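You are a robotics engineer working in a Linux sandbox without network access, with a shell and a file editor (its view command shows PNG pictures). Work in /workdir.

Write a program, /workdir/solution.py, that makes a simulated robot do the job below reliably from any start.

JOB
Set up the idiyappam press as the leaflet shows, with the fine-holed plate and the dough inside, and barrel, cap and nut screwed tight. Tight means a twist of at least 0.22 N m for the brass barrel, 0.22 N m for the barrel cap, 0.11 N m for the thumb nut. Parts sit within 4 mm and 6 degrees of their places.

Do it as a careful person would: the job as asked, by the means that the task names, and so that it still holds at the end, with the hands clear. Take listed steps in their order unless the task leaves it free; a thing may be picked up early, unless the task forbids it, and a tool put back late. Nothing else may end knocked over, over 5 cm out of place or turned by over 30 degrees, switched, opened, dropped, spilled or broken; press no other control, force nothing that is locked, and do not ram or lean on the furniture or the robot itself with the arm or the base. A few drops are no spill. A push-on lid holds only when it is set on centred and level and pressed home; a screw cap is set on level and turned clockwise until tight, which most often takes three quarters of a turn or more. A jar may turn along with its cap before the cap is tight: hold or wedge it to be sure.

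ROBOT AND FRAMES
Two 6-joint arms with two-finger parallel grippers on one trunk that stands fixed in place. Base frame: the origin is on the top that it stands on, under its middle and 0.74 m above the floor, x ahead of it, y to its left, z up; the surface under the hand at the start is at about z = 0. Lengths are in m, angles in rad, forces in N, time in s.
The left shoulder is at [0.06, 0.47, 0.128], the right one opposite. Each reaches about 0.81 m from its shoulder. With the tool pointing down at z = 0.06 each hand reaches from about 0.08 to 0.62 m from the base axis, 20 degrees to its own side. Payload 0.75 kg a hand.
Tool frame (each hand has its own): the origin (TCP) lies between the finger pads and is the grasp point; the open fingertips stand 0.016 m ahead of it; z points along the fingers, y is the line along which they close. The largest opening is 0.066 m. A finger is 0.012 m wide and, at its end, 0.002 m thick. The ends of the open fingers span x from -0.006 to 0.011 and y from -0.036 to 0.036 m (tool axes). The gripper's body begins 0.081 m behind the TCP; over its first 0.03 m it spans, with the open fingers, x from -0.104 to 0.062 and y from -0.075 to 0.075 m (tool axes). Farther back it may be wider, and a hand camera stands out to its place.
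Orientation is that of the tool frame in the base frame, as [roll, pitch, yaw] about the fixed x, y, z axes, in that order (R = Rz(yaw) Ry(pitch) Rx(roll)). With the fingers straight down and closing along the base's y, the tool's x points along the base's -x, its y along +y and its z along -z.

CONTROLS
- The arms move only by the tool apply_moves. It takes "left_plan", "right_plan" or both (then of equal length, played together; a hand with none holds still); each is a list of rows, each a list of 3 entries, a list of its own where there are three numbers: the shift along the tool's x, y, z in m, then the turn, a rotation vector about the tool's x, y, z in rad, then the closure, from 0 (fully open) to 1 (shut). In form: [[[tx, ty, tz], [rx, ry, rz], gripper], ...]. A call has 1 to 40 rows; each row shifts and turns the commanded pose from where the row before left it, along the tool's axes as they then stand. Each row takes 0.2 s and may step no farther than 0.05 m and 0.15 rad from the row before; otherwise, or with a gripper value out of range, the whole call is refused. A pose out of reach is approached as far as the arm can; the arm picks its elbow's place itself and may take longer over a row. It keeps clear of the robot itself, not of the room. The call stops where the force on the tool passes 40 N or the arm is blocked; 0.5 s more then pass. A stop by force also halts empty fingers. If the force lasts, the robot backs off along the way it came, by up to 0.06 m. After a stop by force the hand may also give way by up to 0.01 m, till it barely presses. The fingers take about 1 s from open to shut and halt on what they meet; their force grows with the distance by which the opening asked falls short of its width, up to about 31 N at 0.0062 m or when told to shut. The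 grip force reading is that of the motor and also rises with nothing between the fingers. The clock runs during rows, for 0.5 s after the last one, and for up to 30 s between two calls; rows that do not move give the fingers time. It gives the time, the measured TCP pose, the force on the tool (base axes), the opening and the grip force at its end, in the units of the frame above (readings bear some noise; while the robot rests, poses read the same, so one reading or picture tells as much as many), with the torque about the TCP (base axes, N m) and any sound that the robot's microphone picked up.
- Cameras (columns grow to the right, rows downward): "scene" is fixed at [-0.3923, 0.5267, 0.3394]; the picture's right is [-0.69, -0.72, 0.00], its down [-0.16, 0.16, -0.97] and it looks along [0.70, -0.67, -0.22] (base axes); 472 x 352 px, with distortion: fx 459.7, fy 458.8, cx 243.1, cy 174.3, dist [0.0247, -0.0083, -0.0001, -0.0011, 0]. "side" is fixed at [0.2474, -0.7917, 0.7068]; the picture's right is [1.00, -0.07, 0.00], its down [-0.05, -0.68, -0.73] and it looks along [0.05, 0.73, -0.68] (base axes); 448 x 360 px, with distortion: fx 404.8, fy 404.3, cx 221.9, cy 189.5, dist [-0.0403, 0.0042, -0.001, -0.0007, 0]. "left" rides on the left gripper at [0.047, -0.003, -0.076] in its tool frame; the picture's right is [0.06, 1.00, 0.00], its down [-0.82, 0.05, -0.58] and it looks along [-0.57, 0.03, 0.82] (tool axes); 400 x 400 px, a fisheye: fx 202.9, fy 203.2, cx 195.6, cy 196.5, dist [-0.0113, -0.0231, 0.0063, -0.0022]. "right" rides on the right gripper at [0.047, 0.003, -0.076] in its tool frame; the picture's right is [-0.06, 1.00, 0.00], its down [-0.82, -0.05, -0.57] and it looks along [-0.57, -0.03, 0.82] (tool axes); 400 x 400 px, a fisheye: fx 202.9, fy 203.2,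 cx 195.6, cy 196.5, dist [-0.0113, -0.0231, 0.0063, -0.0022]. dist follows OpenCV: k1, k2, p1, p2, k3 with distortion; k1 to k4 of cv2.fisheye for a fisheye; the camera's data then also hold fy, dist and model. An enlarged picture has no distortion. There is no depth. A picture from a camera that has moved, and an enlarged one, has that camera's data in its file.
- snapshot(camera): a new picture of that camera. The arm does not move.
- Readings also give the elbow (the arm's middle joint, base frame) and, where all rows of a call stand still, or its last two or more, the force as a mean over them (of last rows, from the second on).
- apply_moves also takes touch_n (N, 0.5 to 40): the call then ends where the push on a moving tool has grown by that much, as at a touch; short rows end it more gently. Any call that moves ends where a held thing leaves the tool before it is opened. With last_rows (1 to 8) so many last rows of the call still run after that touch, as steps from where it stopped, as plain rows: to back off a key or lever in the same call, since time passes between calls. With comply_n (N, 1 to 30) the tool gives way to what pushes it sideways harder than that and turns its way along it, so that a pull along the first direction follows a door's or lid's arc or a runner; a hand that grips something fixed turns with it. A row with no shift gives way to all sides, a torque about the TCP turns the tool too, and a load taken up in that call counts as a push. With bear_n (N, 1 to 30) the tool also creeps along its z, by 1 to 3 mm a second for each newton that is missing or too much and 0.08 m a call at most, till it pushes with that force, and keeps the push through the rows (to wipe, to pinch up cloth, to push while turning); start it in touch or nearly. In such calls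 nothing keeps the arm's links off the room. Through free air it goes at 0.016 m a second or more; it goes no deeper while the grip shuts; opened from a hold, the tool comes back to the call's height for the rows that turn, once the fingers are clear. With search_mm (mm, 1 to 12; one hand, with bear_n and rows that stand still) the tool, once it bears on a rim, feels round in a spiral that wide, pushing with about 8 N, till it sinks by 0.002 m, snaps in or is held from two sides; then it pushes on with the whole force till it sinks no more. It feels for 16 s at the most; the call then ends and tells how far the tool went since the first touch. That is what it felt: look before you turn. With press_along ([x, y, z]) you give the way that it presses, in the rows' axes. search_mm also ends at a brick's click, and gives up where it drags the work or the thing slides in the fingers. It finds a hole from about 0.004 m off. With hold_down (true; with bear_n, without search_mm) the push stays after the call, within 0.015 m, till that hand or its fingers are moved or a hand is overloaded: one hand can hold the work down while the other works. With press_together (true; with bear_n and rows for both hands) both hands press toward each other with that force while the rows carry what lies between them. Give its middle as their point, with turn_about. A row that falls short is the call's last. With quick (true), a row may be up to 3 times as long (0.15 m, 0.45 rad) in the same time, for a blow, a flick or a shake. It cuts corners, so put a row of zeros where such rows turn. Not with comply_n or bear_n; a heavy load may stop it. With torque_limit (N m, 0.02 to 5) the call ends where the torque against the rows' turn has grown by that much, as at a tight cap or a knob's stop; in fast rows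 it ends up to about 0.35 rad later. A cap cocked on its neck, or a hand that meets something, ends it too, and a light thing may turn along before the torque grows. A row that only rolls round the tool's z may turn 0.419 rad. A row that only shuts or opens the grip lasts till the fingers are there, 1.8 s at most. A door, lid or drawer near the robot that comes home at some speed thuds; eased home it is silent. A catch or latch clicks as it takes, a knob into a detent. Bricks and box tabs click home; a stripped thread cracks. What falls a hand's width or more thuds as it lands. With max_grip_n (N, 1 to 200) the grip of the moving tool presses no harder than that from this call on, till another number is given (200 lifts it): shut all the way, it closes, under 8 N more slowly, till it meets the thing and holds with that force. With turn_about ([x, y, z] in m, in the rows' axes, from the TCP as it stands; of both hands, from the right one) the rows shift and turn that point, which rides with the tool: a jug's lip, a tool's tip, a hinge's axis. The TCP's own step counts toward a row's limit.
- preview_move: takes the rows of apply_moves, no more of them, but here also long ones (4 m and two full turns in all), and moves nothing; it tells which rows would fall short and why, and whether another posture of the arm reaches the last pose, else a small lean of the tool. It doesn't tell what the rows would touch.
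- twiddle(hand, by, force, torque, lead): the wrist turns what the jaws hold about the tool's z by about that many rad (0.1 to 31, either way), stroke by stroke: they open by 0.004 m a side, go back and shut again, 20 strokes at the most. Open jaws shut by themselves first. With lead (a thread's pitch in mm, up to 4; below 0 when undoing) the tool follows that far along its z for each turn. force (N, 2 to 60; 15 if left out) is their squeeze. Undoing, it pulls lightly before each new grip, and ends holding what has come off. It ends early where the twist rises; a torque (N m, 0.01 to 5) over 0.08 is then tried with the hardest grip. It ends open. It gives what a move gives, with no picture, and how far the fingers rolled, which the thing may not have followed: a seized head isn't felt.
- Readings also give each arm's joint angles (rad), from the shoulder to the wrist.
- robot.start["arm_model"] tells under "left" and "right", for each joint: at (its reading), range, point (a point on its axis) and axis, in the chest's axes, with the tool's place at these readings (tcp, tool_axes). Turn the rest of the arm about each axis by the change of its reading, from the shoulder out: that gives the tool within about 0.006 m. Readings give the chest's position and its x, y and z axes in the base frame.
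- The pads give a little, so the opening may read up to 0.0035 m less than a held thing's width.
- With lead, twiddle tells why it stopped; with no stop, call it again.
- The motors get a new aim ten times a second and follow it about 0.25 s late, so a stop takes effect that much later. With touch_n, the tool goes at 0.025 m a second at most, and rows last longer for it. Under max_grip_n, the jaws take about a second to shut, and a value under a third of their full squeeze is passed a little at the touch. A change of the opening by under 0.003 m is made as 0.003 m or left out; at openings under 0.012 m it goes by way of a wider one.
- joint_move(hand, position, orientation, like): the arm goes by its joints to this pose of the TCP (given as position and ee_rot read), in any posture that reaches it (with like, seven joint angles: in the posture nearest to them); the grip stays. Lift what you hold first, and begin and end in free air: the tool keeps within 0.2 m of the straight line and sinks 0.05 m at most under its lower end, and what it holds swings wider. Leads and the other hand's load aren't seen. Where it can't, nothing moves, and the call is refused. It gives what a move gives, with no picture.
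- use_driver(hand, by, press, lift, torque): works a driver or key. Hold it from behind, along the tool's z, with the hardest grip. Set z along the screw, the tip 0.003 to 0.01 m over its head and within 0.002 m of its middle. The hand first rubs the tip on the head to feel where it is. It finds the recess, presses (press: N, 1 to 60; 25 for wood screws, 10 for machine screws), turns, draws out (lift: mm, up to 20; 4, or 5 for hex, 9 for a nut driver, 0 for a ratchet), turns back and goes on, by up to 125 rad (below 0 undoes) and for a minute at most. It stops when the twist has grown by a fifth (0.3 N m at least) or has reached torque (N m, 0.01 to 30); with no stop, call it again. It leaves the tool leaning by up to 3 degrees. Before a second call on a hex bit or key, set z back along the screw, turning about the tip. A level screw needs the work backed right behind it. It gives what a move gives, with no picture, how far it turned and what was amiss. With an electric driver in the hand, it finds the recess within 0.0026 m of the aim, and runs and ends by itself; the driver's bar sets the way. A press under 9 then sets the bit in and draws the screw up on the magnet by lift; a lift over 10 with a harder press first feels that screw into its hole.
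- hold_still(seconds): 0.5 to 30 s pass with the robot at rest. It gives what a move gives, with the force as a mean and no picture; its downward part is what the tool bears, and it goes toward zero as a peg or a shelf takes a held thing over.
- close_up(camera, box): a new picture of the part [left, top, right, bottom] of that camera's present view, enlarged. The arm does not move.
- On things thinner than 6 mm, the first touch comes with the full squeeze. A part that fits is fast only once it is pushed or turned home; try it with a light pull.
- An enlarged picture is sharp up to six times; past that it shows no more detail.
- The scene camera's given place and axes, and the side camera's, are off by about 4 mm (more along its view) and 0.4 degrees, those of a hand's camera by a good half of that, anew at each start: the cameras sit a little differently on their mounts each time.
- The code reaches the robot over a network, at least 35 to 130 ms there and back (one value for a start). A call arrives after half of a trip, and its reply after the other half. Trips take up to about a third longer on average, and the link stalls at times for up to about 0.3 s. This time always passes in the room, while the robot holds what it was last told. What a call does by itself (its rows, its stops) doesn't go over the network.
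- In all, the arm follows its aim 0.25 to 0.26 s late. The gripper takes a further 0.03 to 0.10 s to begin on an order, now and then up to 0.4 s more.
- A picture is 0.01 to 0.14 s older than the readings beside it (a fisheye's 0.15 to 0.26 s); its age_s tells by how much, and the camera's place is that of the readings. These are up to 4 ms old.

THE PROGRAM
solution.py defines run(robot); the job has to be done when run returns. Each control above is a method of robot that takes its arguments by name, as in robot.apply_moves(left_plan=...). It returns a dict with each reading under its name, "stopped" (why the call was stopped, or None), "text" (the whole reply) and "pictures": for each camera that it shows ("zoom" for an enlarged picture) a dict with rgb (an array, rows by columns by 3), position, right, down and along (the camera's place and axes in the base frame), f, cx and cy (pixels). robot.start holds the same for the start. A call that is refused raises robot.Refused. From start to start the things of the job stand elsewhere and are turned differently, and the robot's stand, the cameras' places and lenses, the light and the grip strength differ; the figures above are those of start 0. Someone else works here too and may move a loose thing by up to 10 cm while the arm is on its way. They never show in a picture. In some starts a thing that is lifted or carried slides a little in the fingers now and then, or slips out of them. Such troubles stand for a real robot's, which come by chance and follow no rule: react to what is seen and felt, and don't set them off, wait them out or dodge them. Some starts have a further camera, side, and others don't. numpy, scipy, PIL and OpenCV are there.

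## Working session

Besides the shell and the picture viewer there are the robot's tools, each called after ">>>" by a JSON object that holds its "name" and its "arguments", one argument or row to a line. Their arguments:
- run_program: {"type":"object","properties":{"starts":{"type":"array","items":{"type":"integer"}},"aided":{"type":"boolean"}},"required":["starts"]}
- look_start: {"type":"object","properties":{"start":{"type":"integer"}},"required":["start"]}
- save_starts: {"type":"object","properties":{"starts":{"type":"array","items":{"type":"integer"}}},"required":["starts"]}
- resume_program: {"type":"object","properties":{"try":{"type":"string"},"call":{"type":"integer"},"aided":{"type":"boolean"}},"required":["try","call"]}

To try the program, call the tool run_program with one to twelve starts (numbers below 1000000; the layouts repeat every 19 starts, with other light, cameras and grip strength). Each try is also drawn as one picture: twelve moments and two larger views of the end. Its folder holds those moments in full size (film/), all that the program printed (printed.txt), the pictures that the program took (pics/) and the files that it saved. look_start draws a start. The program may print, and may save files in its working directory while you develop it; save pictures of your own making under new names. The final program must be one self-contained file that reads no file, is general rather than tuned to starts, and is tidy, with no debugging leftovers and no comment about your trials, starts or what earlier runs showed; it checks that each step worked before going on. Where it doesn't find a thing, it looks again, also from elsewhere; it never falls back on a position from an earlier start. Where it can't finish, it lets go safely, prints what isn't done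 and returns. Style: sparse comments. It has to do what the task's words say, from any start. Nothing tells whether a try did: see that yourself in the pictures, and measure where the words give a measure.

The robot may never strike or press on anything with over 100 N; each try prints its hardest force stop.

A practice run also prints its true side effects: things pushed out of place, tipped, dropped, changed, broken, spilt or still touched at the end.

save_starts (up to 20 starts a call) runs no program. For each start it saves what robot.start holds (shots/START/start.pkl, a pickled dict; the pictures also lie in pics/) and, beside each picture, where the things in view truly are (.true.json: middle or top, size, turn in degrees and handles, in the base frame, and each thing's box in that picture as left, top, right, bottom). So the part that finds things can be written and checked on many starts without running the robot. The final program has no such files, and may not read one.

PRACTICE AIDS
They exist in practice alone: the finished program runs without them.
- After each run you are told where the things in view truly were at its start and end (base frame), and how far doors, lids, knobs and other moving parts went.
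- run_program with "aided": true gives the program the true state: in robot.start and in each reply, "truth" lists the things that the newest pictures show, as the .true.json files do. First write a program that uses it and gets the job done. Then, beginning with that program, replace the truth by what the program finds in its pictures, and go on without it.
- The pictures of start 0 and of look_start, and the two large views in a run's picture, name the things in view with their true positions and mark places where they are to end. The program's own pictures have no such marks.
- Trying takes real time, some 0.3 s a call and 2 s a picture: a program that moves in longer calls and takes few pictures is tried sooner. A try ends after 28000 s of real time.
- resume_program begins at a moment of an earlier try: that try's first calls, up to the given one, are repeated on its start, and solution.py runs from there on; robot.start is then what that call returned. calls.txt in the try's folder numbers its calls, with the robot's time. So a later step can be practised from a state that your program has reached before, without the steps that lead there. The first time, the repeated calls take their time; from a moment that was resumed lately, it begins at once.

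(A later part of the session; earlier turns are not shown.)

```bash
cd /workdir && cat src/j_job.py
```

```text
# ---------------------------------------------------------------- handling

UPRIGHT = [0.008, 0.008, 0.002, 0.005, 0.005, 0.3]
AT_SEAT = [0.002, 0.002, 0.002, 0.01, 0.01, 0.2]
LEVEL = [0.002, 0.002, 0.0001, 0.001, 0.001, 0.2]
ASKEW = [0.003, 0.003, 0.004, 0.06, 0.06, 0.2]
SEEN = 0.55


class Handling(Cell):
    """Taking parts up and putting them down."""

    def top(self):
        return max(part.T[2, 3] + part.length for part in (self.kit.stand, *self.fitted))

    def headroom(self, T):
        """How far a part at T has to rise to be carried over the press; the arm may dip as it changes its way."""
        return self.top() + (0.026 if self.top() < 0.2 else 0.014) - T[2, 3]

    def is_over_press(self, T):
        return apart(T, self.kit.stand.T) < 0.04 and T[2, 3] > 0.04

    def look_at(self, arm, thing, spread=NEAR_BY, made_of=()):
        """Corrects the thing's pose from a close-up; tells whether it was seen."""
        view = arm.close_up(apply(thing.T, thing.shape.points), 0.012)
        fit = best_fit([view], thing.shape, thing.T, spread, self.hiders(thing, *made_of))
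        if fit.quality > SEEN:
            thing.T = fit.T if thing.period else matched(thing, fit.T, thing.T)
        return fit.quality > SEEN

    def see(self, arm, part):
        if not self.look_at(arm, part):
            raise Trouble(f"the {part.name} is not where it was")

    def look_in_hand(self, arm):
        part, shape = arm.load, arm.load.shape
        if part is self.kit.dough:
            part.T = part.T @ spin(heading(arm.tool[:3, 1] @ part.T[:3, :3]) - np.pi / 2)
            shape = Shape((DOUGH, np.diag([1, min((arm.width + MM) / part.width, 1), 1, 1])))
        view = arm.close_up(apply(part.T, shape.points), 0.008)
        fit = best_fit([view], shape, part.T, [0.003, 0.001, 0.003, 0.015, part.sway, 0.05], axes=view.tool[:3, :3])
        if fit.quality > SEEN:
            part.T, arm.in_hand = fit.T, inverse(view.tool) @ fit.T
        return fit.quality > SEEN

    def approach(self, arm, part, G, away, opening):
        """Brings the open hand to the grip G, looking at the part on the way."""
        arm.open_to(opening)
        self.travel(arm, backed(part.T @ G, away))
        for distance in (0.4 * away, 0, 0):
            before = part.T
            self.see(arm, part)
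            if part is not self.kit.handle:
                G = spin(heading(before[:3, 0] @ part.T[:3, :3])) @ G
            miss = norm(gap(part.T @ G, arm.tool)[:3])
            if distance or miss > 0.005:
                arm.slide(backed(part.T @ G, distance), rest=2)
            elif miss > 1.2 * MM:
                arm.settle(part.T @ G, 1.2 * MM)

    def close_on(self, arm, part):
        arm.shut(part.squeeze)
        if not part.fills(arm.width):
            raise Trouble(f"the {part.name} is not between the fingers")

    def pick(self, arm, part, G):
        on_press = self.is_over_press(part.T)
        self.park(arm.mate)
        self.approach(arm, part, G, part.away if on_press else APPROACH, part.opening)
        self.close_on(arm, part)
        arm.in_hand = inverse(arm.tool) @ part.T
        arm.in_hand[1, 3] -= apply(arm.in_hand, part.height * UP)[1]
        rested = not on_press and any(abs(lean(rest) - lean(part.T)) < 0.1 for rest in part.rests)
        arm.load, arm.taken_from = part, (part.T, inverse(arm.in_hand)) if rested else None
        lift = max(self.headroom(part.T), 0.015) if on_press else LIFT
        arm.slide(shifted(arm.tool, lift * UP), rest=2)
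        self.look_in_hand(arm)

    def let_go(self, arm, away=APPROACH):
        part, arm.load, arm.in_hand = arm.load, None, None
        arm.open_to(part.opening, rest=1)
        arm.slide(backed(arm.tool, away), rest=2)

    def put_down(self, arm, T, G):
        part = arm.load
        goal = T @ G @ arm.in_hand
        goal = pose(T[:3, 3], swing(goal[:3, 2], T[:3, 2]) @ goal[:3, :3])
        self.travel(arm, arm.holding(shifted(goal, LIFT * UP)))
        self.look_in_hand(arm)
        goal = matched(part, goal, part.T)
        arm.slide(arm.holding(shifted(goal, -MM * UP)), step=0.008, rest=2, free=False)
        self.let_go(arm)
        part.T = goal
        self.look_at(arm, part)

    def draw_out(self, part, rooms):
        """Slides a part that no hand can take to an opener place, with a fingertip pressed lightly on its top."""
        ways = [] if self.is_over_press(part.T) else rakes(part, rooms)
        if not ways:
            raise Trouble(f"neither hand can take the {part.name}")
        arm, tool, shift = ways[0]
        self.park(arm.mate)
        arm.open_to(OPENING)
        self.travel(arm, shifted(tool, shift + LIFT * UP))
        self.see(arm, part)
        for spare, (_, tool, shift) in itertools.product((0.1, 0.05, 0), rakes(part, [self.room(arm, part)])[:30]):
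            if arm.is_allowed([shifted(tool, k * shift + z * UP)
                               for k, z in ((1, LIFT), (0.4, 0.01), (-spare, 0.008), (-spare, -0.006), (0.4, -0.006))]):
                break
        else:
            raise Trouble(f"no fingertip gets down to the {part.name}")
        self.travel(arm, shifted(tool, shift + LIFT * UP))
        arm.slide(shifted(tool, 0.4 * shift + 0.012 * UP), rest=2)
        for height in (0.007, 0.003, -0.004):
            before = part.centre()
            self.see(arm, part)
            tool = shifted(tool, part.centre() - before)
            arm.slide(shifted(tool, height * UP), step=0.004, rest=2, free=height > 0)
        arm.trace(line(shifted(tool, -0.004 * UP), shifted(tool, shift - 0.004 * UP), 0.004), rest=1, free=False)
        arm.slide(shifted(tool, shift + LIFT * UP), rest=2)
        part.T = shifted(part.T, shift)
        if not self.look_at(arm, part):
            raise Trouble(f"the {part.name} did not follow the fingertip")

    def set_aside(self, arm):
        """Puts the load back where it was, or on a free spot."""
        part, room = arm.load, self.room(arm)
        if self.is_over_press(part.T):
            arm.slide(shifted(arm.tool, max(self.headroom(part.T), 0) * UP), step=0.005)
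        G = inverse(arm.in_hand)
        rest = min(part.rests, key=lambda rest: abs(lean(rest) - lean(part.T)))
        spots = [(T, G) for T in free_places(part, rest, room, around(8))]
        for place in [arm.taken_from] * bool(arm.taken_from) + spots:
            q = arm.reach(place[0] @ place[1])
            if arm.load and q is not None and room.gap(q, part.opening) > 2 * MM:
                with contextlib.suppress(Trouble):
                    return self.put_down(arm, *place)
            if arm.load and not part.fills(arm.width):
                return None
        raise Trouble(f"there is no place to put the {part.name} down")

    def free_hands(self):
        """Empties both hands without dropping anything and draws them back."""
        for arm in self.arms:
            if arm.load and arm.load.fills(arm.width):
                self.set_aside(arm)
            arm.load = arm.in_hand = None
            if self.kit.stand.T is not None and self.room(arm).gap(arm.q, arm.width) < 0.012:
                arm.open_to(arm.width + 0.02, rest=1)
                for away in (0.025, 0.02, 0.02):
                    with contextlib.suppress(Trouble):
                        arm.slide(backed(arm.tool, away))
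            arm.open_to(OPENING)


# ---------------------------------------------------------------- the job

STROKE = 5.2
SQUARE_TOP = 0.014  # above the handle's seat
FEELING = ((0.0065, 95, 15), (0.0015, 19, 9))  # the handle's height, and its turn forth and back in degrees
STEM_HOLD, HANDLE_HOLD = ((-0.003, 0, 0.042), (0, 0.08)), ((-0.064, 0, 0.008), (0, -0.15, -0.3))
LOOKS = np.array([(45, 28, 0), (25, 25, 35), (45, 55, 20), (-60, 0, 0), (10, 20, 50), (0, 60, 40), (20, 20, 0),
                  (0, 0, 0)]) * MM


class Job(Handling):
    def __init__(self, robot):
        super().__init__(robot)
        self.to_do, self.tight = list(self.kit.parts), []

    def upright_arm(self, T, slack):
        """The arm that works best pointing straight down over the stand at T, or None."""
        costs = {}
        for arm in self.arms:
            R = rot_z(heading(T[:3, 3] - arm.shoulder)) @ DOWN
            qs = [arm.reach(pose(T[:3, 3] + z * UP, R), slack) for z in (0.12, 0.265)]
            if all(q is not None for q in qs):
                costs[arm] = strain(qs[1])
        return min(costs, key=costs.get, default=None)

    def turner(self):
        arm = self.upright_arm(self.kit.stand.T, 0.2)
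        if arm is None:
            raise Trouble("no hand reaches over the press")
        return arm

    def place_stand(self):
        """Slides the stand, as little as will do, if no hand can screw the parts on where it is."""
        kit, stand = self.kit, self.kit.stand
        if self.upright_arm(stand.T, 0.2 if self.fitted else 0.8):
            return
        held = next((part for part in (kit.cap, kit.barrel) if part in self.fitted), stand)
        rooms = [self.room(arm, stand, *self.fitted, alone=True) for arm in self.arms]
        here = holds(held, held.T, [self.room(arm, held, alone=True) for arm in self.arms], slant=30 * DEG)
        options = []
        for shift in np.mgrid[-0.16:0.161:0.008, -0.16:0.161:0.008, 0:1].reshape(3, -1).T:
            if norm(shift) < 0.16 and self.upright_arm(shifted(stand.T, shift), 1.3):
                space = min(rooms[0].load_gap(stand.shape, T) for T in line(stand.T, shifted(stand.T, shift), 0.02))
                options += [(20 * norm(shift) + 3 * np.exp(-space / 0.01) + cost, arm, G, shift)
                            for (arm, _), (cost, G) in here.items()
                            if space > 0.004 and arm.reach(shifted(held.T @ G, shift)) is not None]
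        if not options:
            raise Trouble("there is no place for the stand within reach")
        _, arm, G, shift = min(options, key=lambda option: option[0])
        self.park(arm.mate)
        self.approach(arm, held, G, APPROACH, held.opening)
        self.close_on(arm, held)
        self.move_press(shifted(stand.T, arm.drag(shift)))
        arm.open_to(held.opening, rest=1)
        arm.slide(backed(arm.tool, APPROACH), rest=2)
        self.look_at_press(arm)
        if self.upright_arm(stand.T, 0.5) is None:
            raise Trouble("the stand is still out of reach")

    def seat(self, part):
        """The part's pose on the press. The handle goes on a quarter turn from there, across the hand at the stem."""
        kit, host = self.kit, part.host
        middle = np.r_[apply(host.T, host.length * UP)[:2], host.T[2, 3] + part.seat - host.seat]
        if part is not kit.handle:
            return pose(middle)
        hold = side_hold(self.room(self.turner().mate, part, kit.plunger, kit.nut, alone=True), kit.cap, *STEM_HOLD)
        return pose(middle, rot_z(hold[0] if hold else 0))

    def fetch(self, part):
        """Gets the part into a hand, held so that it can be put on."""
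        rooms = [self.room(arm, part, alone=True) for arm in self.arms]
        T = shifted(self.seat(part), (part.drop(part.grip(0, 0)) + 0.003) * UP)
        goals = holds(part, T, rooms, 0.3, part.away, self.headroom(T), part.slant)
        for _ in range(5):
            away = part.away if self.is_over_press(part.T) else APPROACH
            hop = next_hop(part, {key: cost for key, (cost, _) in goals.items()}, rooms, away)
            if hop is None:
                self.draw_out(part, rooms)
                continue
            arm, G, stop = hop
            self.pick(arm, part, G)
            if stop is None:
                return arm
            self.put_down(arm, *stop)
        raise Trouble(f"no good grip was found on the {part.name}")

    def look_at_press(self, arm, host=None):
        """Corrects the poses of the press and of the part on it that is to take the next one."""
        stand = self.kit.stand
        firm = [part for part in self.tight if part is not self.kit.nut]
        press = self.kit.press(firm)
        press.T = pose(stand.T[:3, 3] * [1, 1, 0], rot_z(heading(stand.T[:, 0])))
        self.move_press(press.T)
        if not self.look_at(arm, press, UPRIGHT, [stand, *firm]):
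            raise Trouble("the stand is not where it was")
        self.move_press(press.T)
        if host in self.fitted:
            host.T = stand.T @ pose(host.seat * UP, rot_z(heading(host.T[:3, 0] @ stand.T[:3, :3])))
            self.look_at(arm, host, AT_SEAT)

    def hover(self, arm, part):
        """The best turn of the part on its seat, and a tool pose beside the press from which to see both."""
        room, seat, options = self.room(arm), self.seat(part), []
        turns, sides = (around(2), (-2, 2)) if part is self.kit.handle else (around(24), (-1, 1))
        mouth = 0.025 * circle(1, 0.3) + np.r_[seat[:2, 3], self.top()]
        for (rank, (ahead, beside, back)), side in itertools.product(enumerate(LOOKS), sides):
            ways = []
            for turn in turns:
                tool = arm.holding(seat @ spin(turn))
                above = shifted(tool, self.headroom(seat) * UP)
                look = shifted(backed(above, back), [-ahead, side * beside] @ unit(above[:3, :2].T * [1, 1, 0]))
                qs = [arm.reach(T, 0.2) for T in (tool, above, look)]
                if all(q is not None for q in qs) and np.ptp(qs, axis=0).max() < 1:
                    clear = min(room.hand_gap(T, arm.width) for T in (above, look))
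                    cost = sum(map(strain, qs)) + 0.1 * abs(qs[0][5]) + 3 * np.exp(-clear / 0.006) + 0.5 * rank
                    ways.append((cost, (seat @ spin(turn))[:3, :3], look, qs[2]))
            for cost, R, look, q in sorted(ways, key=lambda way: way[0])[:1]:
                options.append((cost + 8 * max(0.7 - arm.sight(q, mouth), 0), R, look))
        if not options:
            raise Trouble(f"the {arm.side} hand cannot bring the {part.name} over the press")
        return min(options, key=lambda option: option[0])[1:]

    def lower(self, arm, T, press=0.0):
        """Lowers the load to T in short stages and feels round where it is held up; tells whether it got there."""
        part = arm.load
        drop = part.T[2, 3] - T[2, 3]
        for height in np.linspace(drop, -press, int(abs(drop + press) / 0.004) + 2)[1:]:
            goal, due = arm.holding(shifted(T, height * UP)), T[2, 3] + max(height, 0)
            arm.slide(goal, step=0.002, rest=1, free=False)
            if part.T[2, 3] - due < 2.5 * MM:
                arm.learn(arm.angles(shifted(goal, 0.6 * (arm.tool[2, 3] - goal[2, 3]) * UP)) - arm.offsets, 0.6)
            else:
                arm.feel_round(goal)
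                if part.T[2, 3] - due > 4 * MM:
                    return False
        return True

    def find_square(self, arm, T):
        """Turns the handle till it has dropped over the plunger's square, and back to the middle of its play."""
        way = np.copysign(1, arm.sign * arm.q[5])
        for height, forth, back in FEELING:
            turns = way * DEG * np.r_[np.arange(0, forth, 4), np.linspace(forth, forth - back, 4)]
            arm.trace([arm.holding(shifted(T, height * UP) @ spin(a)) for a in turns], free=False)
            T = T @ spin(turns[-1])
        return T

    def is_on_stem(self, arm):
        """Looks how high the nut is over the handle: the readings don't show a nut that stands on the stem's tip."""
        nut, handle = self.kit.nut, self.kit.handle
        self.look_in_hand(arm)
        view = arm.close_up(apply(handle.T, handle.shape.points), 0.012)
        fit = best_fit([view], handle.shape, handle.T, ASKEW, self.hiders(handle))
        return apply(inverse(fit.T), nut.T[:3, 3])[2] - handle.length < nut.rise + 3 * MM

    def insert(self, arm, part, T):
        """Lowers the part to its seat T, or to the start of its thread; tells whether it got there."""
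        if part is self.kit.handle:
            if not self.lower(arm, shifted(T, SQUARE_TOP * UP), 0.004):
                return False
            T = self.find_square(arm, T)
        T = shifted(T, part.drop(inverse(arm.in_hand)) * UP)
        if part is not self.kit.nut:
            return self.lower(arm, T, 0 if part.rim else 1.5 * MM)
        if self.lower(arm, T) and self.is_on_stem(arm):
            return True
        arm.feel_round(arm.holding(T))
        return self.is_on_stem(arm)

    def is_seated(self, arm, part, rise):
        """Looks whether the part sits level at its place, that far above its seat."""
        self.look_at_press(arm, part.host)
        place = pose(self.seat(part)[:3, 3] + rise * UP, rot_z(heading(part.T[:, 0])))
        for spread in (ASKEW, LEVEL):
            part.T = place
            if self.look_at(arm, part, spread) and norm(gap(part.T, place)[:3]) < 3.5 * MM and lean(part.T) < 5 * DEG:
                return True
        return False

    def put_on(self, arm, part):
        for _ in range(4):
            R, look = self.hover(arm, part)
            self.travel(arm, look)
            self.look_in_hand(arm)
            self.look_at_press(arm, part.host)
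            T = pose(self.seat(part)[:3, 3], R)
            above, mouth = shifted(T, self.headroom(T) * UP), shifted(T, (self.top() - T[2, 3]) * UP)
            arm.slide(arm.holding(above), step=0.01, rest=2)
            if not self.look_in_hand(arm):
                raise Trouble(f"the {part.name} is not seen between the fingers")
            if self.lower(arm, shifted(mouth, 3 * MM * UP)):
                arm.settle(arm.holding(shifted(mouth, 2 * MM * UP)), 0.6 * MM, 3)
                if self.insert(arm, part, T):
                    T = pose(T[:3, 3] + part.rise * UP, rot_z(heading(part.T[:, 0])))
                    self.let_go(arm, part.away)
                    part.T = T
                    if not self.is_seated(arm, part, part.rise):
                        raise Trouble(f"the {part.name} does not sit at its place")
                    return
            arm.slide(shifted(arm.tool, (above[2, 3] - part.T[2, 3]) * UP), step=0.004)
        raise Trouble(f"the {part.name} does not go down to its place")

    def take_from_above(self, arm, part, wrist):
        """Sets the open fingers round a part on the press, with the wrist rolled that far."""
        if not self.is_over_press(arm.tool) or lean(arm.tool) < np.pi - 0.1:
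            level = rot_z(heading(part.T[:3, 3] - arm.shoulder) - wrist)
            part.T = pose(part.T[:3, 3], level)
            self.approach(arm, part, part.grip(0, 0), part.away, part.opening)
        arm.roll(wrist - arm.sign * arm.q[5], 0.41)
        if not self.look_at(arm, part, AT_SEAT):
            raise Trouble(f"the {part.name} is not seen on the press")
        part.T = pose(part.T[:3, 3], rot_z(heading(-arm.tool[:, 0])))
        arm.settle(part.T @ part.grip(0, 0), 0.8 * MM)
        arm.relax()

    def stroke(self, arm, part, angle, limit):
        """Turns the part clockwise with one grip; gives how far, and whether the twist reached the limit."""
        self.take_from_above(arm, part, -np.sign(angle) * STROKE / 2)
        self.close_on(arm, part)
        start = arm.q[5]
        push = 0.008 if part is not self.kit.nut and angle > 0 else 0
        stopped = arm.roll(angle, 0.14, part.pitch, push, torque_limit=limit)
        tight, turned = stopped and "torque" in str(arm.reply["stopped"]), arm.sign * (arm.q[5] - start)
        arm.relax()
        arm.open_to(part.opening)
        if stopped and not tight:
            raise Trouble(f"the {arm.side} hand was stopped while turning the {part.name}")
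        return turned, tight

    def screw(self, arm, part, limit):
        """Turns the part down; tells whether the twist met the limit, and met it again at once with a new grip."""
        to_go, stops = (part.rise / part.pitch + 1.5) * 2 * np.pi, 0
        for _ in range(20):
            turned, tight = self.stroke(arm, part, STROKE, limit)
            room_left = part.T[2, 3] - part.host.T[2, 3] - (part.seat - part.host.seat)
            part.T = shifted(part.T, -np.clip(turned * part.pitch / (2 * np.pi), 0, max(room_left, 0)) * UP)
            to_go, stops = to_go - turned, tight + stops * (tight and turned < 0.7)
            if stops > 1 or to_go < 0:
                break
        arm.slide(backed(arm.tool, part.away), rest=2)
        return stops > 1

    def screw_against(self, arm, limit, held, guide, way, G):
        """Turns the nut while the other hand holds a part from the side, with the grip G in the guide's frame."""
        helper = arm.mate
        if not self.is_over_press(arm.tool):
            self.park(arm)
        guide.T = matched(guide, guide.T, spin(way))
        self.approach(helper, guide, G, APPROACH, held.opening)
        helper.relax()
        self.close_on(helper, held)
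        tight = self.screw(arm, self.kit.nut, limit)
        helper.open_to(held.opening, rest=1)
        helper.slide(backed(helper.tool, APPROACH))
        self.park(helper)
        return tight

    def screw_nut(self, arm):
        """The stem is held till the nut has clamped the handle in the middle of its play, and then the handle."""
        kit, torque = self.kit, self.kit.nut.torque
        hold = side_hold(self.room(arm.mate, kit.plunger, alone=True), kit.cap, *STEM_HOLD)
        if hold:
            self.screw_against(arm, 0.7 * torque, kit.plunger, kit.cap, *hold)
        hold = side_hold(self.room(arm.mate, kit.handle, alone=True), kit.handle, *HANDLE_HOLD)
        if not hold:
            raise Trouble("no hand can hold the handle")
        self.turn_handle(arm, hold[0], np.pi, 6 * DEG)
        return self.screw_against(arm, 1.7 * torque, kit.handle, kit.handle, *hold)

    def tighten(self, part):
        arm = self.turner()
        self.park(arm.mate)
        if not (self.screw_nut(arm) if part is self.kit.nut else self.screw(arm, part, 1.4 * part.torque)):
            raise Trouble(f"the {part.name} does not get tight")
        if not self.is_seated(arm, part, 0):
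            self.stroke(arm, part, -STROKE, 2 * part.torque)
            raise Trouble(f"the {part.name} has jammed on its thread")

    def look_round(self, arm, part, heights=(0,)):
        """Looks for the part at these heights over its seat, turned in any way; tells whether it was seen."""
        middle = self.kit.stand.T[:3, 3] + part.seat * UP
        turns = around(24)[:12] if part is self.kit.handle else [0]
        places = [pose(middle + height * UP, rot_z(turn)) for height in heights for turn in turns]
        view = arm.close_up(np.concatenate([apply(T, part.shape.points) for T in places]), 0.012)
        fit = max((Fit([view], part.shape, T, ASKEW, self.hiders(part), WIDE[1:]) for T in places), key=quality)
        if fit.quality > SEEN:
            part.T = fit.T
        return fit.quality > SEEN

    def turn_handle(self, arm, way, period, within):
        """Turns nut, handle and plunger as one, till the handle has that heading, give or take whole periods."""
        kit = self.kit
        if not self.is_over_press(arm.tool):
            self.park(arm.mate)
            self.take_from_above(arm, kit.nut, 0)
            arm.slide(backed(arm.tool, kit.nut.away), rest=2)
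        way -= heading(kit.stand.T[:, 0])
        for _ in range(5):
            if not self.look_round(arm, kit.handle):
                raise Trouble("the handle is not seen on the press")
            self.look_at_press(arm, kit.handle)
            off = wrap(heading(kit.handle.T[:, 0]) - heading(kit.stand.T[:, 0]) - way, period)
            if abs(off) < within:
                return
            self.take_from_above(arm, kit.nut, -off / 2)
            self.close_on(arm, kit.nut)
            arm.roll(off, 0.08)
            arm.open_to(kit.nut.opening, rest=1)
            arm.slide(backed(arm.tool, kit.nut.away), rest=2)
        raise Trouble("the handle does not turn as it should")

    def mount(self, part):
        if part not in self.fitted:
            self.place_stand()
            if part.T is None:
                raise Trouble(f"the {part.name} is not to be seen")
            self.put_on(self.fetch(part), part)
            self.fitted.append(part)
        if part.torque and part not in self.tight:
            self.tighten(part)
            self.tight.append(part)
        if part is self.kit.nut:
            self.turn_handle(self.turner(), heading(self.kit.stand.T[:, 0]), np.pi / 3, 2 * DEG)  # as in the leaflet

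    def find_on_press(self, part):
        """Looks for the part at its seat and above it; if it sits well, it counts as put on."""
        arm = self.face(part.centre(self.seat(part)))
        if self.look_round(arm, part, part.rise + np.array([0, 0.008, 0.016])):
            seen = part.T
            if self.is_seated(arm, part, part.rise):
                self.fitted.append(part)
            else:
                part.T = seen

    def recover(self, part):
        """Frees the hands and looks at everything again; a part that is not on the table may be on the press."""
        handle = self.kit.handle
        self.free_hands()
        at_press = part.T is not None and self.is_over_press(part.T)
        self.take_stock(part if self.calibrated else None)
        if handle in self.fitted:
            self.look_round(self.face(handle.centre()), handle)
        if part not in self.fitted and (at_press or part.T is None):
            self.find_on_press(part)

    def work(self):
        """Mounts the parts in their order. After a trouble it looks at everything again and goes on from there."""
        troubles, tries = (Trouble, self.robot.Refused), 0
        while self.to_do and tries < 5:
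            try:
                if tries or not self.calibrated:
                    self.recover(self.to_do[0])
                self.mount(self.to_do[0])
                self.to_do.pop(0)
                tries = 0
            except troubles as trouble:
                print(f"Trouble: {trouble}.")
                tries += 1
        with contextlib.suppress(*troubles):
            self.free_hands()
        for arm in self.arms:
            with contextlib.suppress(*troubles):
                self.park(arm)


def run(robot):
    job = Job(robot)
    job.work()
    print("Not done: " + ", ".join(part.name for part in job.to_do) + "." if job.to_do else "The press is set up.")
```

```bash
cd /workdir && cat src/a_math.py src/b_shapes.py src/c_things.py src/d_view.py
```

```text
"""Sets up the idiyappam press: plate, barrel, dough, plunger, cap, handle and nut, in the leaflet's order.

Things are found and measured by fitting their shapes to the hand cameras' pictures. Poses are 4 x 4 matrices in
the base frame, in metres; shapes are written in millimetres.
"""
import contextlib
import functools
import itertools
import operator

import cv2
import numpy as np
from scipy.optimize import least_squares
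from scipy.spatial import KDTree
from scipy.spatial.transform import Rotation

MM = 0.001
DEG = np.pi / 180
UP = np.array([0.0, 0.0, 1.0])
norm, inverse = np.linalg.norm, np.linalg.inv


class Trouble(Exception):
    """A step did not work out."""


# ---------------------------------------------------------------- geometry

def rot_x(a):
    c, s = np.cos(a), np.sin(a)
    return np.array([[1, 0, 0], [0, c, -s], [0, s, c]])


def rot_y(a):
    c, s = np.cos(a), np.sin(a)
    return np.array([[c, 0, s], [0, 1, 0], [-s, 0, c]])


def rot_z(a):
    c, s = np.cos(a), np.sin(a)
    return np.array([[c, -s, 0], [s, c, 0], [0, 0, 1]])


def rot_exp(w):
    return cv2.Rodrigues(np.array(w, float))[0]


def rot_log(R):
    return Rotation.from_matrix(R).as_rotvec()


def pose(p=(0, 0, 0), R=None):
    T = np.eye(4)
    T[:3, 3] = p
    if R is not None:
        T[:3, :3] = R
    return T


def spin(a):
    return pose(R=rot_z(a))


def apply(T, P):
    return np.asarray(P) @ T[:3, :3].T + T[:3, 3]


def nudge(T, x):
    """Shifts T by x[:3] and turns it about its own origin by x[3:], both in the outer frame's axes."""
    return pose(T[:3, 3] + x[:3], rot_exp(x[3:]) @ T[:3, :3])


def gap(A, B):
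    """The nudge that takes B to A."""
    return np.r_[A[:3, 3] - B[:3, 3], rot_log(A[:3, :3] @ B[:3, :3].T)]


def shifted(T, d):
    return pose(T[:3, 3] + d, T[:3, :3])


def backed(T, distance):
    return shifted(T, -distance * T[:3, 2])


def unit(v):
    return v / (norm(v, axis=-1, keepdims=True) + 1e-12)


def wrap(a, period=2 * np.pi):
    return (a + period / 2) % period - period / 2


def swing(a, b):
    """The least rotation that takes direction a to direction b."""
    w = np.cross(a, b)
    if norm(w) < 1e-9:
        return np.eye(3) if a @ b > 0 else rot_exp(np.pi * unit(np.cross(a, [0.3, 0.5, 0.8])))
    return rot_exp(unit(w) * np.arctan2(norm(w), a @ b))


def heading(v):
    return np.arctan2(v[1], v[0])


def lean(T):
    return np.arccos(np.clip(T[2, 2], -1, 1))


def apart(A, B):
    return norm(A[:2, 3] - B[:2, 3])


def around(n):
    return np.arange(n) * 2 * np.pi / n


def line(A, B, step):
    """Poses on the straight way from A to B, without A."""
    d = gap(B, A)
    n = int(max(norm(d[:3]) / step, norm(d[3:]) / 0.12)) + 1
    return [nudge(A, d * k / n) for k in range(1, n + 1)]


# ---------------------------------------------------------------- shapes

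def segment(a, b, normal, step):
    n = max(2, int(norm(b - a) / step))
    t = (np.arange(n)[:, None] + 0.5) / n
    return a + t * (b - a), np.tile(unit(b - a), (n, 1)), np.tile(normal, (n, 1)), np.ones(n)


def circle(radius, step):
    a = around(max(8, int(2 * np.pi * radius / step)))
    return np.c_[np.cos(a), np.sin(a), 0 * a]


class Lathe:
    """A body of revolution: a closed, anticlockwise outline of (r, z); a third entry weights a faint edge."""

    def __init__(self, outline):
        self.P = np.array([p[:2] for p in outline], float) * MM
        self.weight = np.array([p[2] if len(p) > 2 else 1.0 for p in outline]) * (self.P[:, 0] > 0)
        self.D = np.roll(self.P, -1, 0) - self.P
        self.N = unit(self.D[:, ::-1] * [1, -1])

    def surface(self, step):
        rings = [p + t * d for p, d in zip(self.P, self.D) for t in np.arange(0, 1, step / norm(d))]
        return np.concatenate([r * circle(r, step) + z * UP for r, z in rings if r > 0])

    def edges(self, eye, step):
        out = []
        corner = unit(self.N + np.roll(self.N, 1, 0))
        for (r, z), (nr, nz), w in zip(self.P, corner, self.weight):
            if w > 0:
                e = circle(r, step)
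                out.append((r * e + z * UP, np.cross(UP, e), nr * e + nz * UP, np.full(len(e), w)))
        for (r, z), (dr, dz), (nr, nz) in zip(self.P, self.D, self.N):
            k = (r * nr - nz * (eye[2] - z)) / (nr * np.hypot(eye[0], eye[1]) + 1e-12)
            if nr > 0.2 and abs(k) < 1 and abs(dz) > 2 * MM:
                for a in heading(eye) + np.arccos(k) * np.array([-1, 1]):
                    e = np.array([np.cos(a), np.sin(a), 0])
                    out.append(segment(r * e + z * UP, (r + dr) * e + (z + dz) * UP, nr * e + nz * UP, step))
        return out

    def hit(self, O, V):
        """How far along each ray O + t V it first meets the surface."""
        first = np.full(len(O), np.inf)
        a0, b0, c0 = (V[:, :2] ** 2).sum(1), (O[:, :2] * V[:, :2]).sum(1), (O[:, :2] ** 2).sum(1)
        for (r, z), (dr, dz) in zip(self.P, self.D):
            if abs(dz) < 1e-7:
                t = (z - O[:, 2]) / (V[:, 2] + 1e-15)
                rr = c0 + t * (2 * b0 + t * a0)
                ok = (t > 0) & (rr >= min(r, r + dr) ** 2) & (rr <= max(r, r + dr) ** 2)
                first = np.where(ok, np.minimum(first, t), first)
            elif r > 0 or dr > 0:
                u, v = r + dr / dz * (O[:, 2] - z), dr / dz * V[:, 2]
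                a, b, c = a0 - v * v + 1e-15, b0 - u * v, c0 - u * u
                disc = b * b - a * c
                for t in (-b + np.sqrt(np.maximum(disc, 0)) * np.array([[-1], [1]])) / a:
                    s = (O[:, 2] + t * V[:, 2] - z) / dz
                    first = np.where((disc > 0) & (t > 0) & (s >= 0) & (s <= 1), np.minimum(first, t), first)
        return first


class Block:
    """A box between two corners, with an optional square hole along z."""

    def __init__(self, low, high, hole=0.0):
        self.low, self.high, self.hole = np.array(low) * MM, np.array(high) * MM, hole * MM

    def surface(self, step):
        ticks = [np.linspace(a, b, int((b - a) / step) + 2) for a, b in zip(self.low, self.high)]
        return np.stack(np.meshgrid(*ticks), -1).reshape(-1, 3)

    def edges(self, eye, step):
        out = []
        boxes = [(self.low, self.high, 1, step)]
        if self.hole:
            h = self.hole / 2
            boxes.append((np.array([-h, -h, self.low[2]]), np.array([h, h, self.high[2]]), -1, step / 2))
        for low, high, side, ds in boxes:
            for axis in range(3):
                for signs in itertools.product((-1, 1), repeat=2):
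                    n = np.insert(np.array(signs, float), axis, 0)
                    a, b = np.where(n > 0, high, low), np.where(n < 0, low, high)
                    out.append(segment(a, b, unit(n * [side, side, 1]), ds))
        return out

    def hit(self, O, V):
        V = np.where(np.abs(V) < 1e-9, 1e-9, V)
        a, b = (self.low - O) / V, (self.high - O) / V
        enter, leave = np.maximum(np.minimum(a, b).max(1), 0), np.maximum(a, b).min(1)
        ok = leave > enter
        if self.hole:
            ends = [np.abs((O + t[:, None] * V)[:, :2]).max(1) < self.hole / 2 for t in (enter, leave)]
            ok &= ~(ends[0] & ends[1])
        return np.where(ok, enter, np.inf)


class Wire:
    """Bare edges from corner to corner."""

    def __init__(self, corners):
        self.corners = np.array(corners) * MM

    def surface(self, step):
        return self.corners

    def edges(self, eye, step):
        return [segment(a, b, UP, step) for a, b in zip(self.corners, self.corners[1:])]

    def hit(self, O, V):
        return np.full(len(O), np.inf)


def rod(a, b, radius):
    a, b = np.array(a, float), np.array(b, float)
    length = norm(b - a)
    return Lathe([(0, 0), (radius, 0, 0), (radius, length, 0), (0, length)]), pose(a * MM, swing(UP, unit(b - a)))


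class Shape:
    """Solids, each alone or paired with its pose in the shape's frame."""

    def __init__(self, *solids, grain=9):
        self.solids = [s if isinstance(s, tuple) else (s, np.eye(4)) for s in solids]
        self.pieces = [apply(T, solid.surface(grain * MM)) for solid, T in self.solids]
        self.points = np.concatenate(self.pieces)
        self.middle = (self.points.min(0) + self.points.max(0)) / 2
        self.radius = norm(self.points - self.middle, axis=1).max() + 2 * MM
        self.tree = KDTree(self.points)

    def edges(self, eye, step):
        """Points, tangents, outward normals and weights of the creases and outlines."""
        parts = []
        for solid, T in self.solids:
            R = T[:3, :3].T
            parts += [(apply(T, p), t @ R, n @ R, w) for p, t, n, w in solid.edges(apply(inverse(T), eye), step)]
        return [np.concatenate(column) for column in zip(*parts)]

    def hit(self, T, O, V):
        """The first hit along each ray, with the shape standing at T."""
        O, V = np.broadcast_to(apply(inverse(T), O), V.shape), V @ T[:3, :3]
        first = np.full(len(V), np.inf)
        near = norm(np.cross(self.middle - O, unit(V)), axis=1) < self.radius
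        if near.any():
            first[near] = np.min([solid.hit(apply(inverse(S), O[near]), V[near] @ inverse(S)[:3, :3].T)
                                  for solid, S in self.solids], axis=0)
        return first


# ---------------------------------------------------------------- things

RING = Lathe([(62, 1), (80, 1), (80, 9, 0.5), (78, 11, 0.5), (62, 11)])
HEAD = Lathe([(19, 51), (36, 51), (36, 60), (27.5, 60, 0.2), (27.5, 71, 0.6), (26.5, 72, 0.6), (24.6, 72), (24.6, 68),
              (19, 68)])
LEGS = [rod(rot_z(a) @ upper, rot_z(a) @ lower, 4.9) for a in around(3) + np.pi / 2
        for upper, lower in (((37, 0, 53), (61, 0, 43.5)), ((68, 0, 32), (71, 0, 12)))]
PLATE = Lathe([(0, 0), (22, 0), (23, 1), (23, 7), (22, 8), (0, 8)])
BARREL = Lathe([(29, 0), (31.5, 0), (31.5, 19), (29.5, 21), (24.5, 21, 0.5), (24.5, 79), (23.5, 80, 0.6),
                (22, 80, 0.6), (21, 79), (21, 16.6), (29, 16.6)])
DOUGH = Lathe([(0, 0), (16.1, 0), (19.35, 3), (19.35, 42), (16.1, 45), (0, 45)])
DISC = Lathe([(0, 0), (19.4, 0), (20.35, 0.9), (20.35, 8.65), (6, 11.8), (0, 11.8)])
STEM = [Lathe([(0, 11.8), (6, 11.8, 0), (6, 78), (0, 78)]), Block((-3.48, -3.48, 78), (3.48, 3.48, 91.9)),
        Lathe([(0, 91.9), (2.97, 91.9, 0), (2.97, 103.5, 0.5), (2, 105), (0, 105)])]
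CAP = Lathe([(26, 0), (28.5, 0), (28.5, 15.5), (27, 17), (12, 17, 0.5), (12, 23), (11, 24), (6.6, 24), (6.6, 14),
             (26, 14)])
HANDLE = Block((-69.7, -11.9, 0.2), (69.7, 11.9, 15.8), hole=8.3)
NUT = Lathe([(0, 12), (3.2, 12, 0), (3.2, 1.2), (4.5, 0), (14.05, 0), (14.05, 12), (11, 16.1, 0.3), (0, 19)])
BOARD = Block((-117.5, -30, 0), (117.5, 30, 12))
SAUCER = Lathe([(0, 0), (30, 0, 0), (48, 9.5, 0.5), (47.5, 11), (30, 4.5, 0.3), (0, 4.5)])
SHEET = Block((-210, 0, 0), (210, 2, 326)), pose((0, -0.0965, 0), rot_x(-35.7 * DEG))
OPENING, FINGER_REACH = 0.066, 0.016
FINGER_END = np.array([(-2 * MM, 0, FINGER_REACH), (9 * MM, 0, FINGER_REACH)])
SAUCER_FLOOR, PEG_TOP, PEGS = 4.5 * MM, 22 * MM, (0, -0.08, 0.08)


class Thing:
    """A thing on the table; patch is the part of it that has its colour, period its symmetry about its axis."""

    def __init__(self, name, colour, patch, others=(), period=0.0, grain=9):
        self.name, self.colour, self.period = name, colour, period
        self.patch, self.shape = Shape(*patch, grain=grain), Shape(*patch, *others, grain=grain)
        self.rests = [np.eye(4)]
        self.T = None

    def add_rests(self, *tilts):
        for tilt in tilts:
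            T = pose(R=rot_y(tilt * DEG))
            middle = apply(T, self.shape.middle)
            self.rests.append(shifted(T, -np.r_[middle[:2], apply(T, self.shape.points)[:, 2].min()]))

    def centre(self, T=None):
        return apply(self.T if T is None else T, self.shape.middle)


class Part(Thing):
    """A thing that is handled; it ends `seat` above the table.

    It is gripped across `width` at `height` on its axis, with the fingertips down to `tips`, and put on with
    the hand leaning by `slant` degrees at the most; the hand is clear of it `away` farther back. An arm lifts it
    up to `reach` from its shoulder, and it may swing by about `sway` between the pads.
    A thread is given as the height at which it starts, its pitch and the twist that makes it tight.
    """

    def __init__(self, name, colour, patch, others=(), *, seat, width, height, tips, slant=0, away=60, squeeze=200,
                 give=5, rim=0, reach=0.75, sway=0.1, thread=(0, 0, 0), period=0.0, tilts=()):
        super().__init__(name, colour, patch, others, period)
        self.seat, self.width, self.height, self.tips = seat * MM, width * MM, height * MM, tips * MM
        self.slant, self.away, self.squeeze, self.give, self.rim = slant * DEG, away * MM, squeeze, give * MM, rim * MM
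        self.rise, self.pitch, self.torque = thread[0] * MM, thread[1] * MM, thread[2]
        self.opening = min(OPENING, self.width + 22 * MM)
        self.length = self.shape.points[:, 2].max()
        self.reach, self.sway, self.host = reach, sway, None
        self.add_rests(*tilts)

    def grip(self, turn, tilt):
        """The tool's pose in the part's frame."""
        height, depth = self.height, FINGER_REACH - (self.height - self.tips)
        if abs(tilt) > 40 * DEG:
            height, depth = min(height, 0.56 * self.length), min(depth + 2 * MM, 11 * MM)
        beside = 3 * MM if tilt or (self.slant and not self.torque) else 0
        return spin(turn) @ pose(height * UP, rot_y(np.pi + tilt)) @ pose((-beside, 0, -depth))

    def drop(self, G):
        """How far above its seat the part is let go: on its thread, or so that the fingers stay off a rim."""
        tips = apply(G, FINGER_END)[:, 2].min()
        return max(self.rim + 1.5 * MM - tips - self.seat, self.rise)

    def fills(self, width):
        return -self.give < width - self.width < 2.5 * MM


class Kit:
    """Everything on the table. The parts are listed in the order in which they go on, each lined up on its host."""

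    def __init__(self):
        self.stand = Part("stand", "brass", [HEAD, *LEGS], [RING], seat=0, width=55, height=67.5, tips=62.5,
                          period=2 * np.pi / 3)
        self.plate = Part("fine-holed plate", "brass", [PLATE], seat=68, width=46, height=6, tips=3.5, slant=15,
                          rim=72)
        self.barrel = Part("barrel", "brass", [BARREL], seat=60, width=49, height=65, tips=55, slant=75, reach=0.62,
                           thread=(8, 3.2, 0.22), tilts=(96.9, 180))
        self.dough = Part("dough", "white", [DOUGH], seat=76, width=38.7, height=36, tips=30, slant=30, squeeze=3,
                          give=12, rim=140, tilts=(90,))
        self.plunger = Part("plunger", "brass", [DISC], STEM, seat=121, width=12, height=66, tips=58, slant=30,
                            period=np.pi / 2, tilts=(100.5,))
        self.cap = Part("cap", "brass", [CAP], seat=128, width=57, height=11.5, tips=7, away=96,
                        thread=(8, 3.2, 0.22), tilts=(90, 180))
        self.handle = Part("handle", "wood", [HANDLE], seat=199, width=24, height=9, tips=4, away=35, period=np.pi)
        self.nut = Part("nut", "brass", [NUT], seat=215, width=28.4, height=8, tips=4, slant=30, away=22,
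                        sway=0.025, thread=(5.5, 1, 0.11), tilts=(90, 180))
        self.parts = [self.plate, self.barrel, self.dough, self.plunger, self.cap, self.handle, self.nut]
        for part, host in zip(self.parts, [self.stand] * 2 + [self.barrel] * 3 + [self.plunger, self.handle]):
            part.host = host
        self.leaflet = Thing("leaflet", "pale", [SHEET], grain=16)
        self.rest = Thing("plate rest", "warm", [BOARD], period=np.pi)
        self.saucer = Thing("saucer", "steel", [SAUCER])
        self.dish = Thing("dough on its saucer", "white", [rod((0, 0, 48), (0, 0, 49), 17)],
                          [SAUCER, (DOUGH, pose(SAUCER_FLOOR * UP))])
        self.spares = [Thing("spare plate", "brass", [PLATE]) for _ in range(2)]
        self.things = [self.stand, *self.parts, self.leaflet, self.rest, self.saucer, *self.spares]

    def press(self, parts):
        """The stand with these parts on it, as one thing."""
        brass = [(solid, pose(part.seat * UP) @ T) for part in (self.stand, *parts) if part.colour == "brass"
                 for solid, T in part.patch.solids]
        return Thing("press", "brass", brass, [RING], self.stand.period)


# ---------------------------------------------------------------- pictures

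# Convex pieces of the finger on the +y side, y counted from its pad.
FINGER = [np.array(piece) * MM for piece in (
    [(8.5, 0, 16), (-1.3, 0, 16), (8.5, 2, 16), (-1.3, 2, 16), (19.5, 6, -37), (19.5, 25, -37), (-27, 7, -55)],
    [(22, 7, -40), (26, 7, -50), (26, 32, -50), (24, 32, -60), (24, 7, -60), (20, 32, -37), (-27, 7, -55),
     (-13, 6, -71), (10, 32, -71)])]
FINGERTIP = np.array([(-10.6, 2.46, -10), (-1.29, -0.15, 15.62), (8.52, -0.06, 15.87), (8.37, 1.53, 16.29),
                      (13.7, 12.9, -10)])
FINE = (3, 2, 1.4, 1, 0.8)
WIDE = (12, 8, 5, *FINE)


def finger_pieces(width):
    return [(piece + [0, width / 2, 0]) * [1, side, 1] for piece in FINGER for side in (-1, 1)]


def paint(picture, pieces, value):
    """Fills the convex hull of each set of pixels."""
    for uv in pieces:
        cv2.fillConvexPoly(picture, cv2.convexHull(np.clip(uv * 8, -3e5, 3e5).astype(np.int32)), value, shift=3)
    return picture


class View:
    """A hand camera's picture, with the arm's joint angles and opening at that time."""

    def __init__(self, picture, arm):
        self.rgb, self.arm, self.q, self.width = picture["rgb"], arm, arm.q, arm.width
        self.size = np.array(self.rgb.shape[1::-1])
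        self.focal = np.array([picture["f"], picture.get("fy", picture["f"])])
        self.middle = np.array([picture["cx"], picture["cy"]])
        self.fisheye = np.array(picture["dist"]) if picture.get("model") == "fisheye" else None
        lab = cv2.cvtColor(self.rgb.astype(np.float32) / 255, cv2.COLOR_RGB2Lab)
        self.lab = cv2.GaussianBlur(lab, (0, 0), 0.7)
        self.gx, self.gy = cv2.Scharr(self.lab, -1, 1, 0) / 32, cv2.Scharr(self.lab, -1, 0, 1) / 32
        self.place()
        hue, saturation, value = cv2.split(cv2.cvtColor(self.rgb.astype(np.float32) / 255, cv2.COLOR_RGB2HSV))
        warm = (saturation > 0.45) & (value > 0.1) & (hue > 5) & (hue < 65)
        light = self.lab[..., 0]
        table = np.percentile(light[self.free], 40) if self.free.any() else 0
        nearby = cv2.medianBlur(light.astype(np.uint8), min(int(self.focal[0] / 4) * 2 + 1, 255))
        self.colours = {"brass": warm & (hue > 30), "wood": warm & (hue <= 30), "warm": warm,
                        "pale": (light > table + 14) & (saturation < 0.3),
                        "steel": (light > np.maximum(nearby + 4, table + 9)) & (saturation < 0.3),
                        "white": (light > np.maximum(nearby + 17, table + 24)) & (saturation < 0.3)}

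    def place(self):
        """Sets the camera's pose and the mask of usable pixels from the arm's present calibration."""
        self.tool = self.arm.tool_at(self.q)
        self.T = self.tool @ self.arm.mount
        self.eye = self.T[:3, 3]
        fingers = [self.project(apply(self.tool, corners)) for corners in finger_pieces(self.width)]
        free = paint(np.ones(self.rgb.shape[:2], np.uint8), fingers, 0)
        free = cv2.erode(free, np.ones((3, 3), np.uint8), iterations=int(2 + self.focal[0] / 100))
        self.free = free > 0
        if self.fisheye is not None:
            rows, columns = np.indices(free.shape)
            self.free &= (np.hypot(columns - self.middle[0], rows - self.middle[1]) < 205) & (rows < 340)

    def project(self, P):
        P = (P - self.eye) @ self.T[:3, :3]
        if self.fisheye is None:
            return P[:, :2] / np.maximum(P[:, 2:], MM) * self.focal + self.middle
        r = np.hypot(P[:, 0], P[:, 1]) + 1e-12
        angle = np.minimum(np.arctan2(r, P[:, 2]), 1.5)
        bent = angle * np.polyval(np.r_[self.fisheye[::-1], 1], angle ** 2)
        return P[:, :2] * (bent / r)[:, None] * self.focal + self.middle

    def rays(self, uv):
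        xy = (uv - self.middle) / self.focal
        if self.fisheye is not None:
            xy = cv2.fisheye.undistortPoints(xy[None], np.eye(3), self.fisheye)[0]
        return unit(np.c_[xy, np.ones(len(xy))]) @ self.T[:3, :3].T

    def at_height(self, uv, z):
        rays = self.rays(np.reshape(uv, (-1, 2)))
        return self.eye + rays * (z - self.eye[2]) / np.minimum(rays[:, 2:], -1e-3)

    def sample(self, mask, uv):
        inside = ((uv > 3) & (uv < self.size - 4)).all(1)
        u, v = np.where(inside[:, None], uv, 0).round().astype(int).T
        return inside * mask[v, u]

    def edges_near(self, P, tangents, reach):
        """For each point, the offsets and strengths of the picture's edges that run along its tangent."""
        uv = self.project(P)
        along = unit(self.project(P + tangents * 1e-4) - uv)
        across = along[:, ::-1] * [1, -1]
        d = np.arange(-reach, reach + 0.1, 0.5)
        gx = gy = 0
        for k in (-1.2, 0, 1.2):
            where = (uv[:, None] + d[:, None] * across[:, None] + k * along[:, None]).astype(np.float32)
            gx = gx + cv2.remap(self.gx, where, None, cv2.INTER_CUBIC) / 3
            gy = gy + cv2.remap(self.gy, where, None, cv2.INTER_CUBIC) / 3
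        slope, stray = (norm(gx * e[:, 0, None, None] + gy * e[:, 1, None, None], axis=2) for e in (across, along))
        a, b, c = slope[:, :-2], slope[:, 1:-1], slope[:, 2:]
        peak = np.where((b > a) & (b >= c) & (b > 2 * stray[:, 1:-1]), b, 0)
        offset = d[1:-1] + 0.25 * (a - c) / np.minimum(a - 2 * b + c, -1e-6)
        best = np.argsort(-peak, 1)[:, :4]
        peak = np.take_along_axis(peak, best, 1)
        return uv, across, np.take_along_axis(offset, best, 1), peak ** 2 / (peak ** 2 + 4)

    def visible_edges(self, shape, T, hiders):
        step = 5 * norm(apply(T, shape.middle) - self.eye) / self.focal[0]
        X, tangents, normals, weights = shape.edges(apply(inverse(T), self.eye), step)
        P = apply(T, X + 0.15 * MM * normals)
        seen = self.sample(self.free, self.project(P))
        for other, S in [(shape, T), *hiders]:
            seen[seen] = other.hit(S, P[seen], self.eye - P[seen]) > 1
        return X[seen], tangents[seen], weights[seen]


class Fit:
    """Moves a shape till its edges lie on those in the views.

    spread is how far it may stray from the guess, in shifts and turns along the given axes.
    """

    def __init__(self, views, shape, guess, spread, hiders=(), blurs=FINE, axes=np.eye(3)):
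        self.T, self.quality = guess, 0.0
        root = np.kron(np.eye(2), axes) / spread
        for blur in blurs:
            found = [edges for edges in (self.edges(view, shape, hiders, blur) for view in views) if edges]
            if not found:
                self.quality = 0.0
                return
            J, weights, offsets, strengths = (np.concatenate(column) for column in zip(*found))
            step, back = np.zeros(6), gap(guess, self.T)
            prior = root @ root.T * max(weights.sum() / 10, 1)  # the edge points' errors go together
            for _ in range(8):
                vote = strengths * np.exp(-0.5 * ((offsets - (J @ step)[:, None]) / blur) ** 2)
                total = vote.sum(1)
                trust = weights * total / (total + 0.15)
                weighted = J * trust[:, None] / blur ** 2
                self.information = J.T @ weighted
                wanted = (vote * offsets).sum(1) / (total + 1e-9)
                step = np.linalg.solve(self.information + prior, weighted.T @ wanted + prior @ back)
            self.T, self.quality = nudge(self.T, step), trust.sum() / weights.sum()

    def edges(self, view, shape, hiders, blur):
        """How the shape's visible edge points move across the picture with its pose, and the edges near them."""
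        X, tangents, weights = view.visible_edges(shape, self.T, hiders)
        if len(X) < 6:
            return None
        P = apply(self.T, X)
        uv, across, offsets, strengths = view.edges_near(P, tangents @ self.T[:3, :3].T, int(2.5 * blur + 2))
        G = np.stack([((view.project(P + e * 1e-5) - uv) * across).sum(1) / 1e-5 for e in np.eye(3)], 1)
        return np.c_[G, np.cross(P - self.T[:3, 3], G)], weights, offsets, strengths


quality = operator.attrgetter("quality")


def best_fit(views, shape, guess, spread, hiders=(), axes=np.eye(3), good=0.7):
    """Fits from the guess and from poses round it, till one fit is good."""
    steps = np.kron(np.eye(2), axes) * spread
    loosest = [steps[:, i] for i in np.argsort(-norm(steps, axis=0) * ([1] * 3 + [shape.radius] * 2 + [0]))[:3]]
    tries = [(0, FINE), (0, WIDE[2:]), (0, WIDE)] + [(k * d, WIDE[1:]) for d in loosest for k in (-0.6, 0.6)]
    best = None
    for step, blurs in tries:
        fit = Fit(views, shape, nudge(guess, step + np.zeros(6)), spread, hiders, blurs, axes)
        if best is None or fit.quality > best.quality:
            best = fit
        if best.quality > good:
            break
    return best
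```

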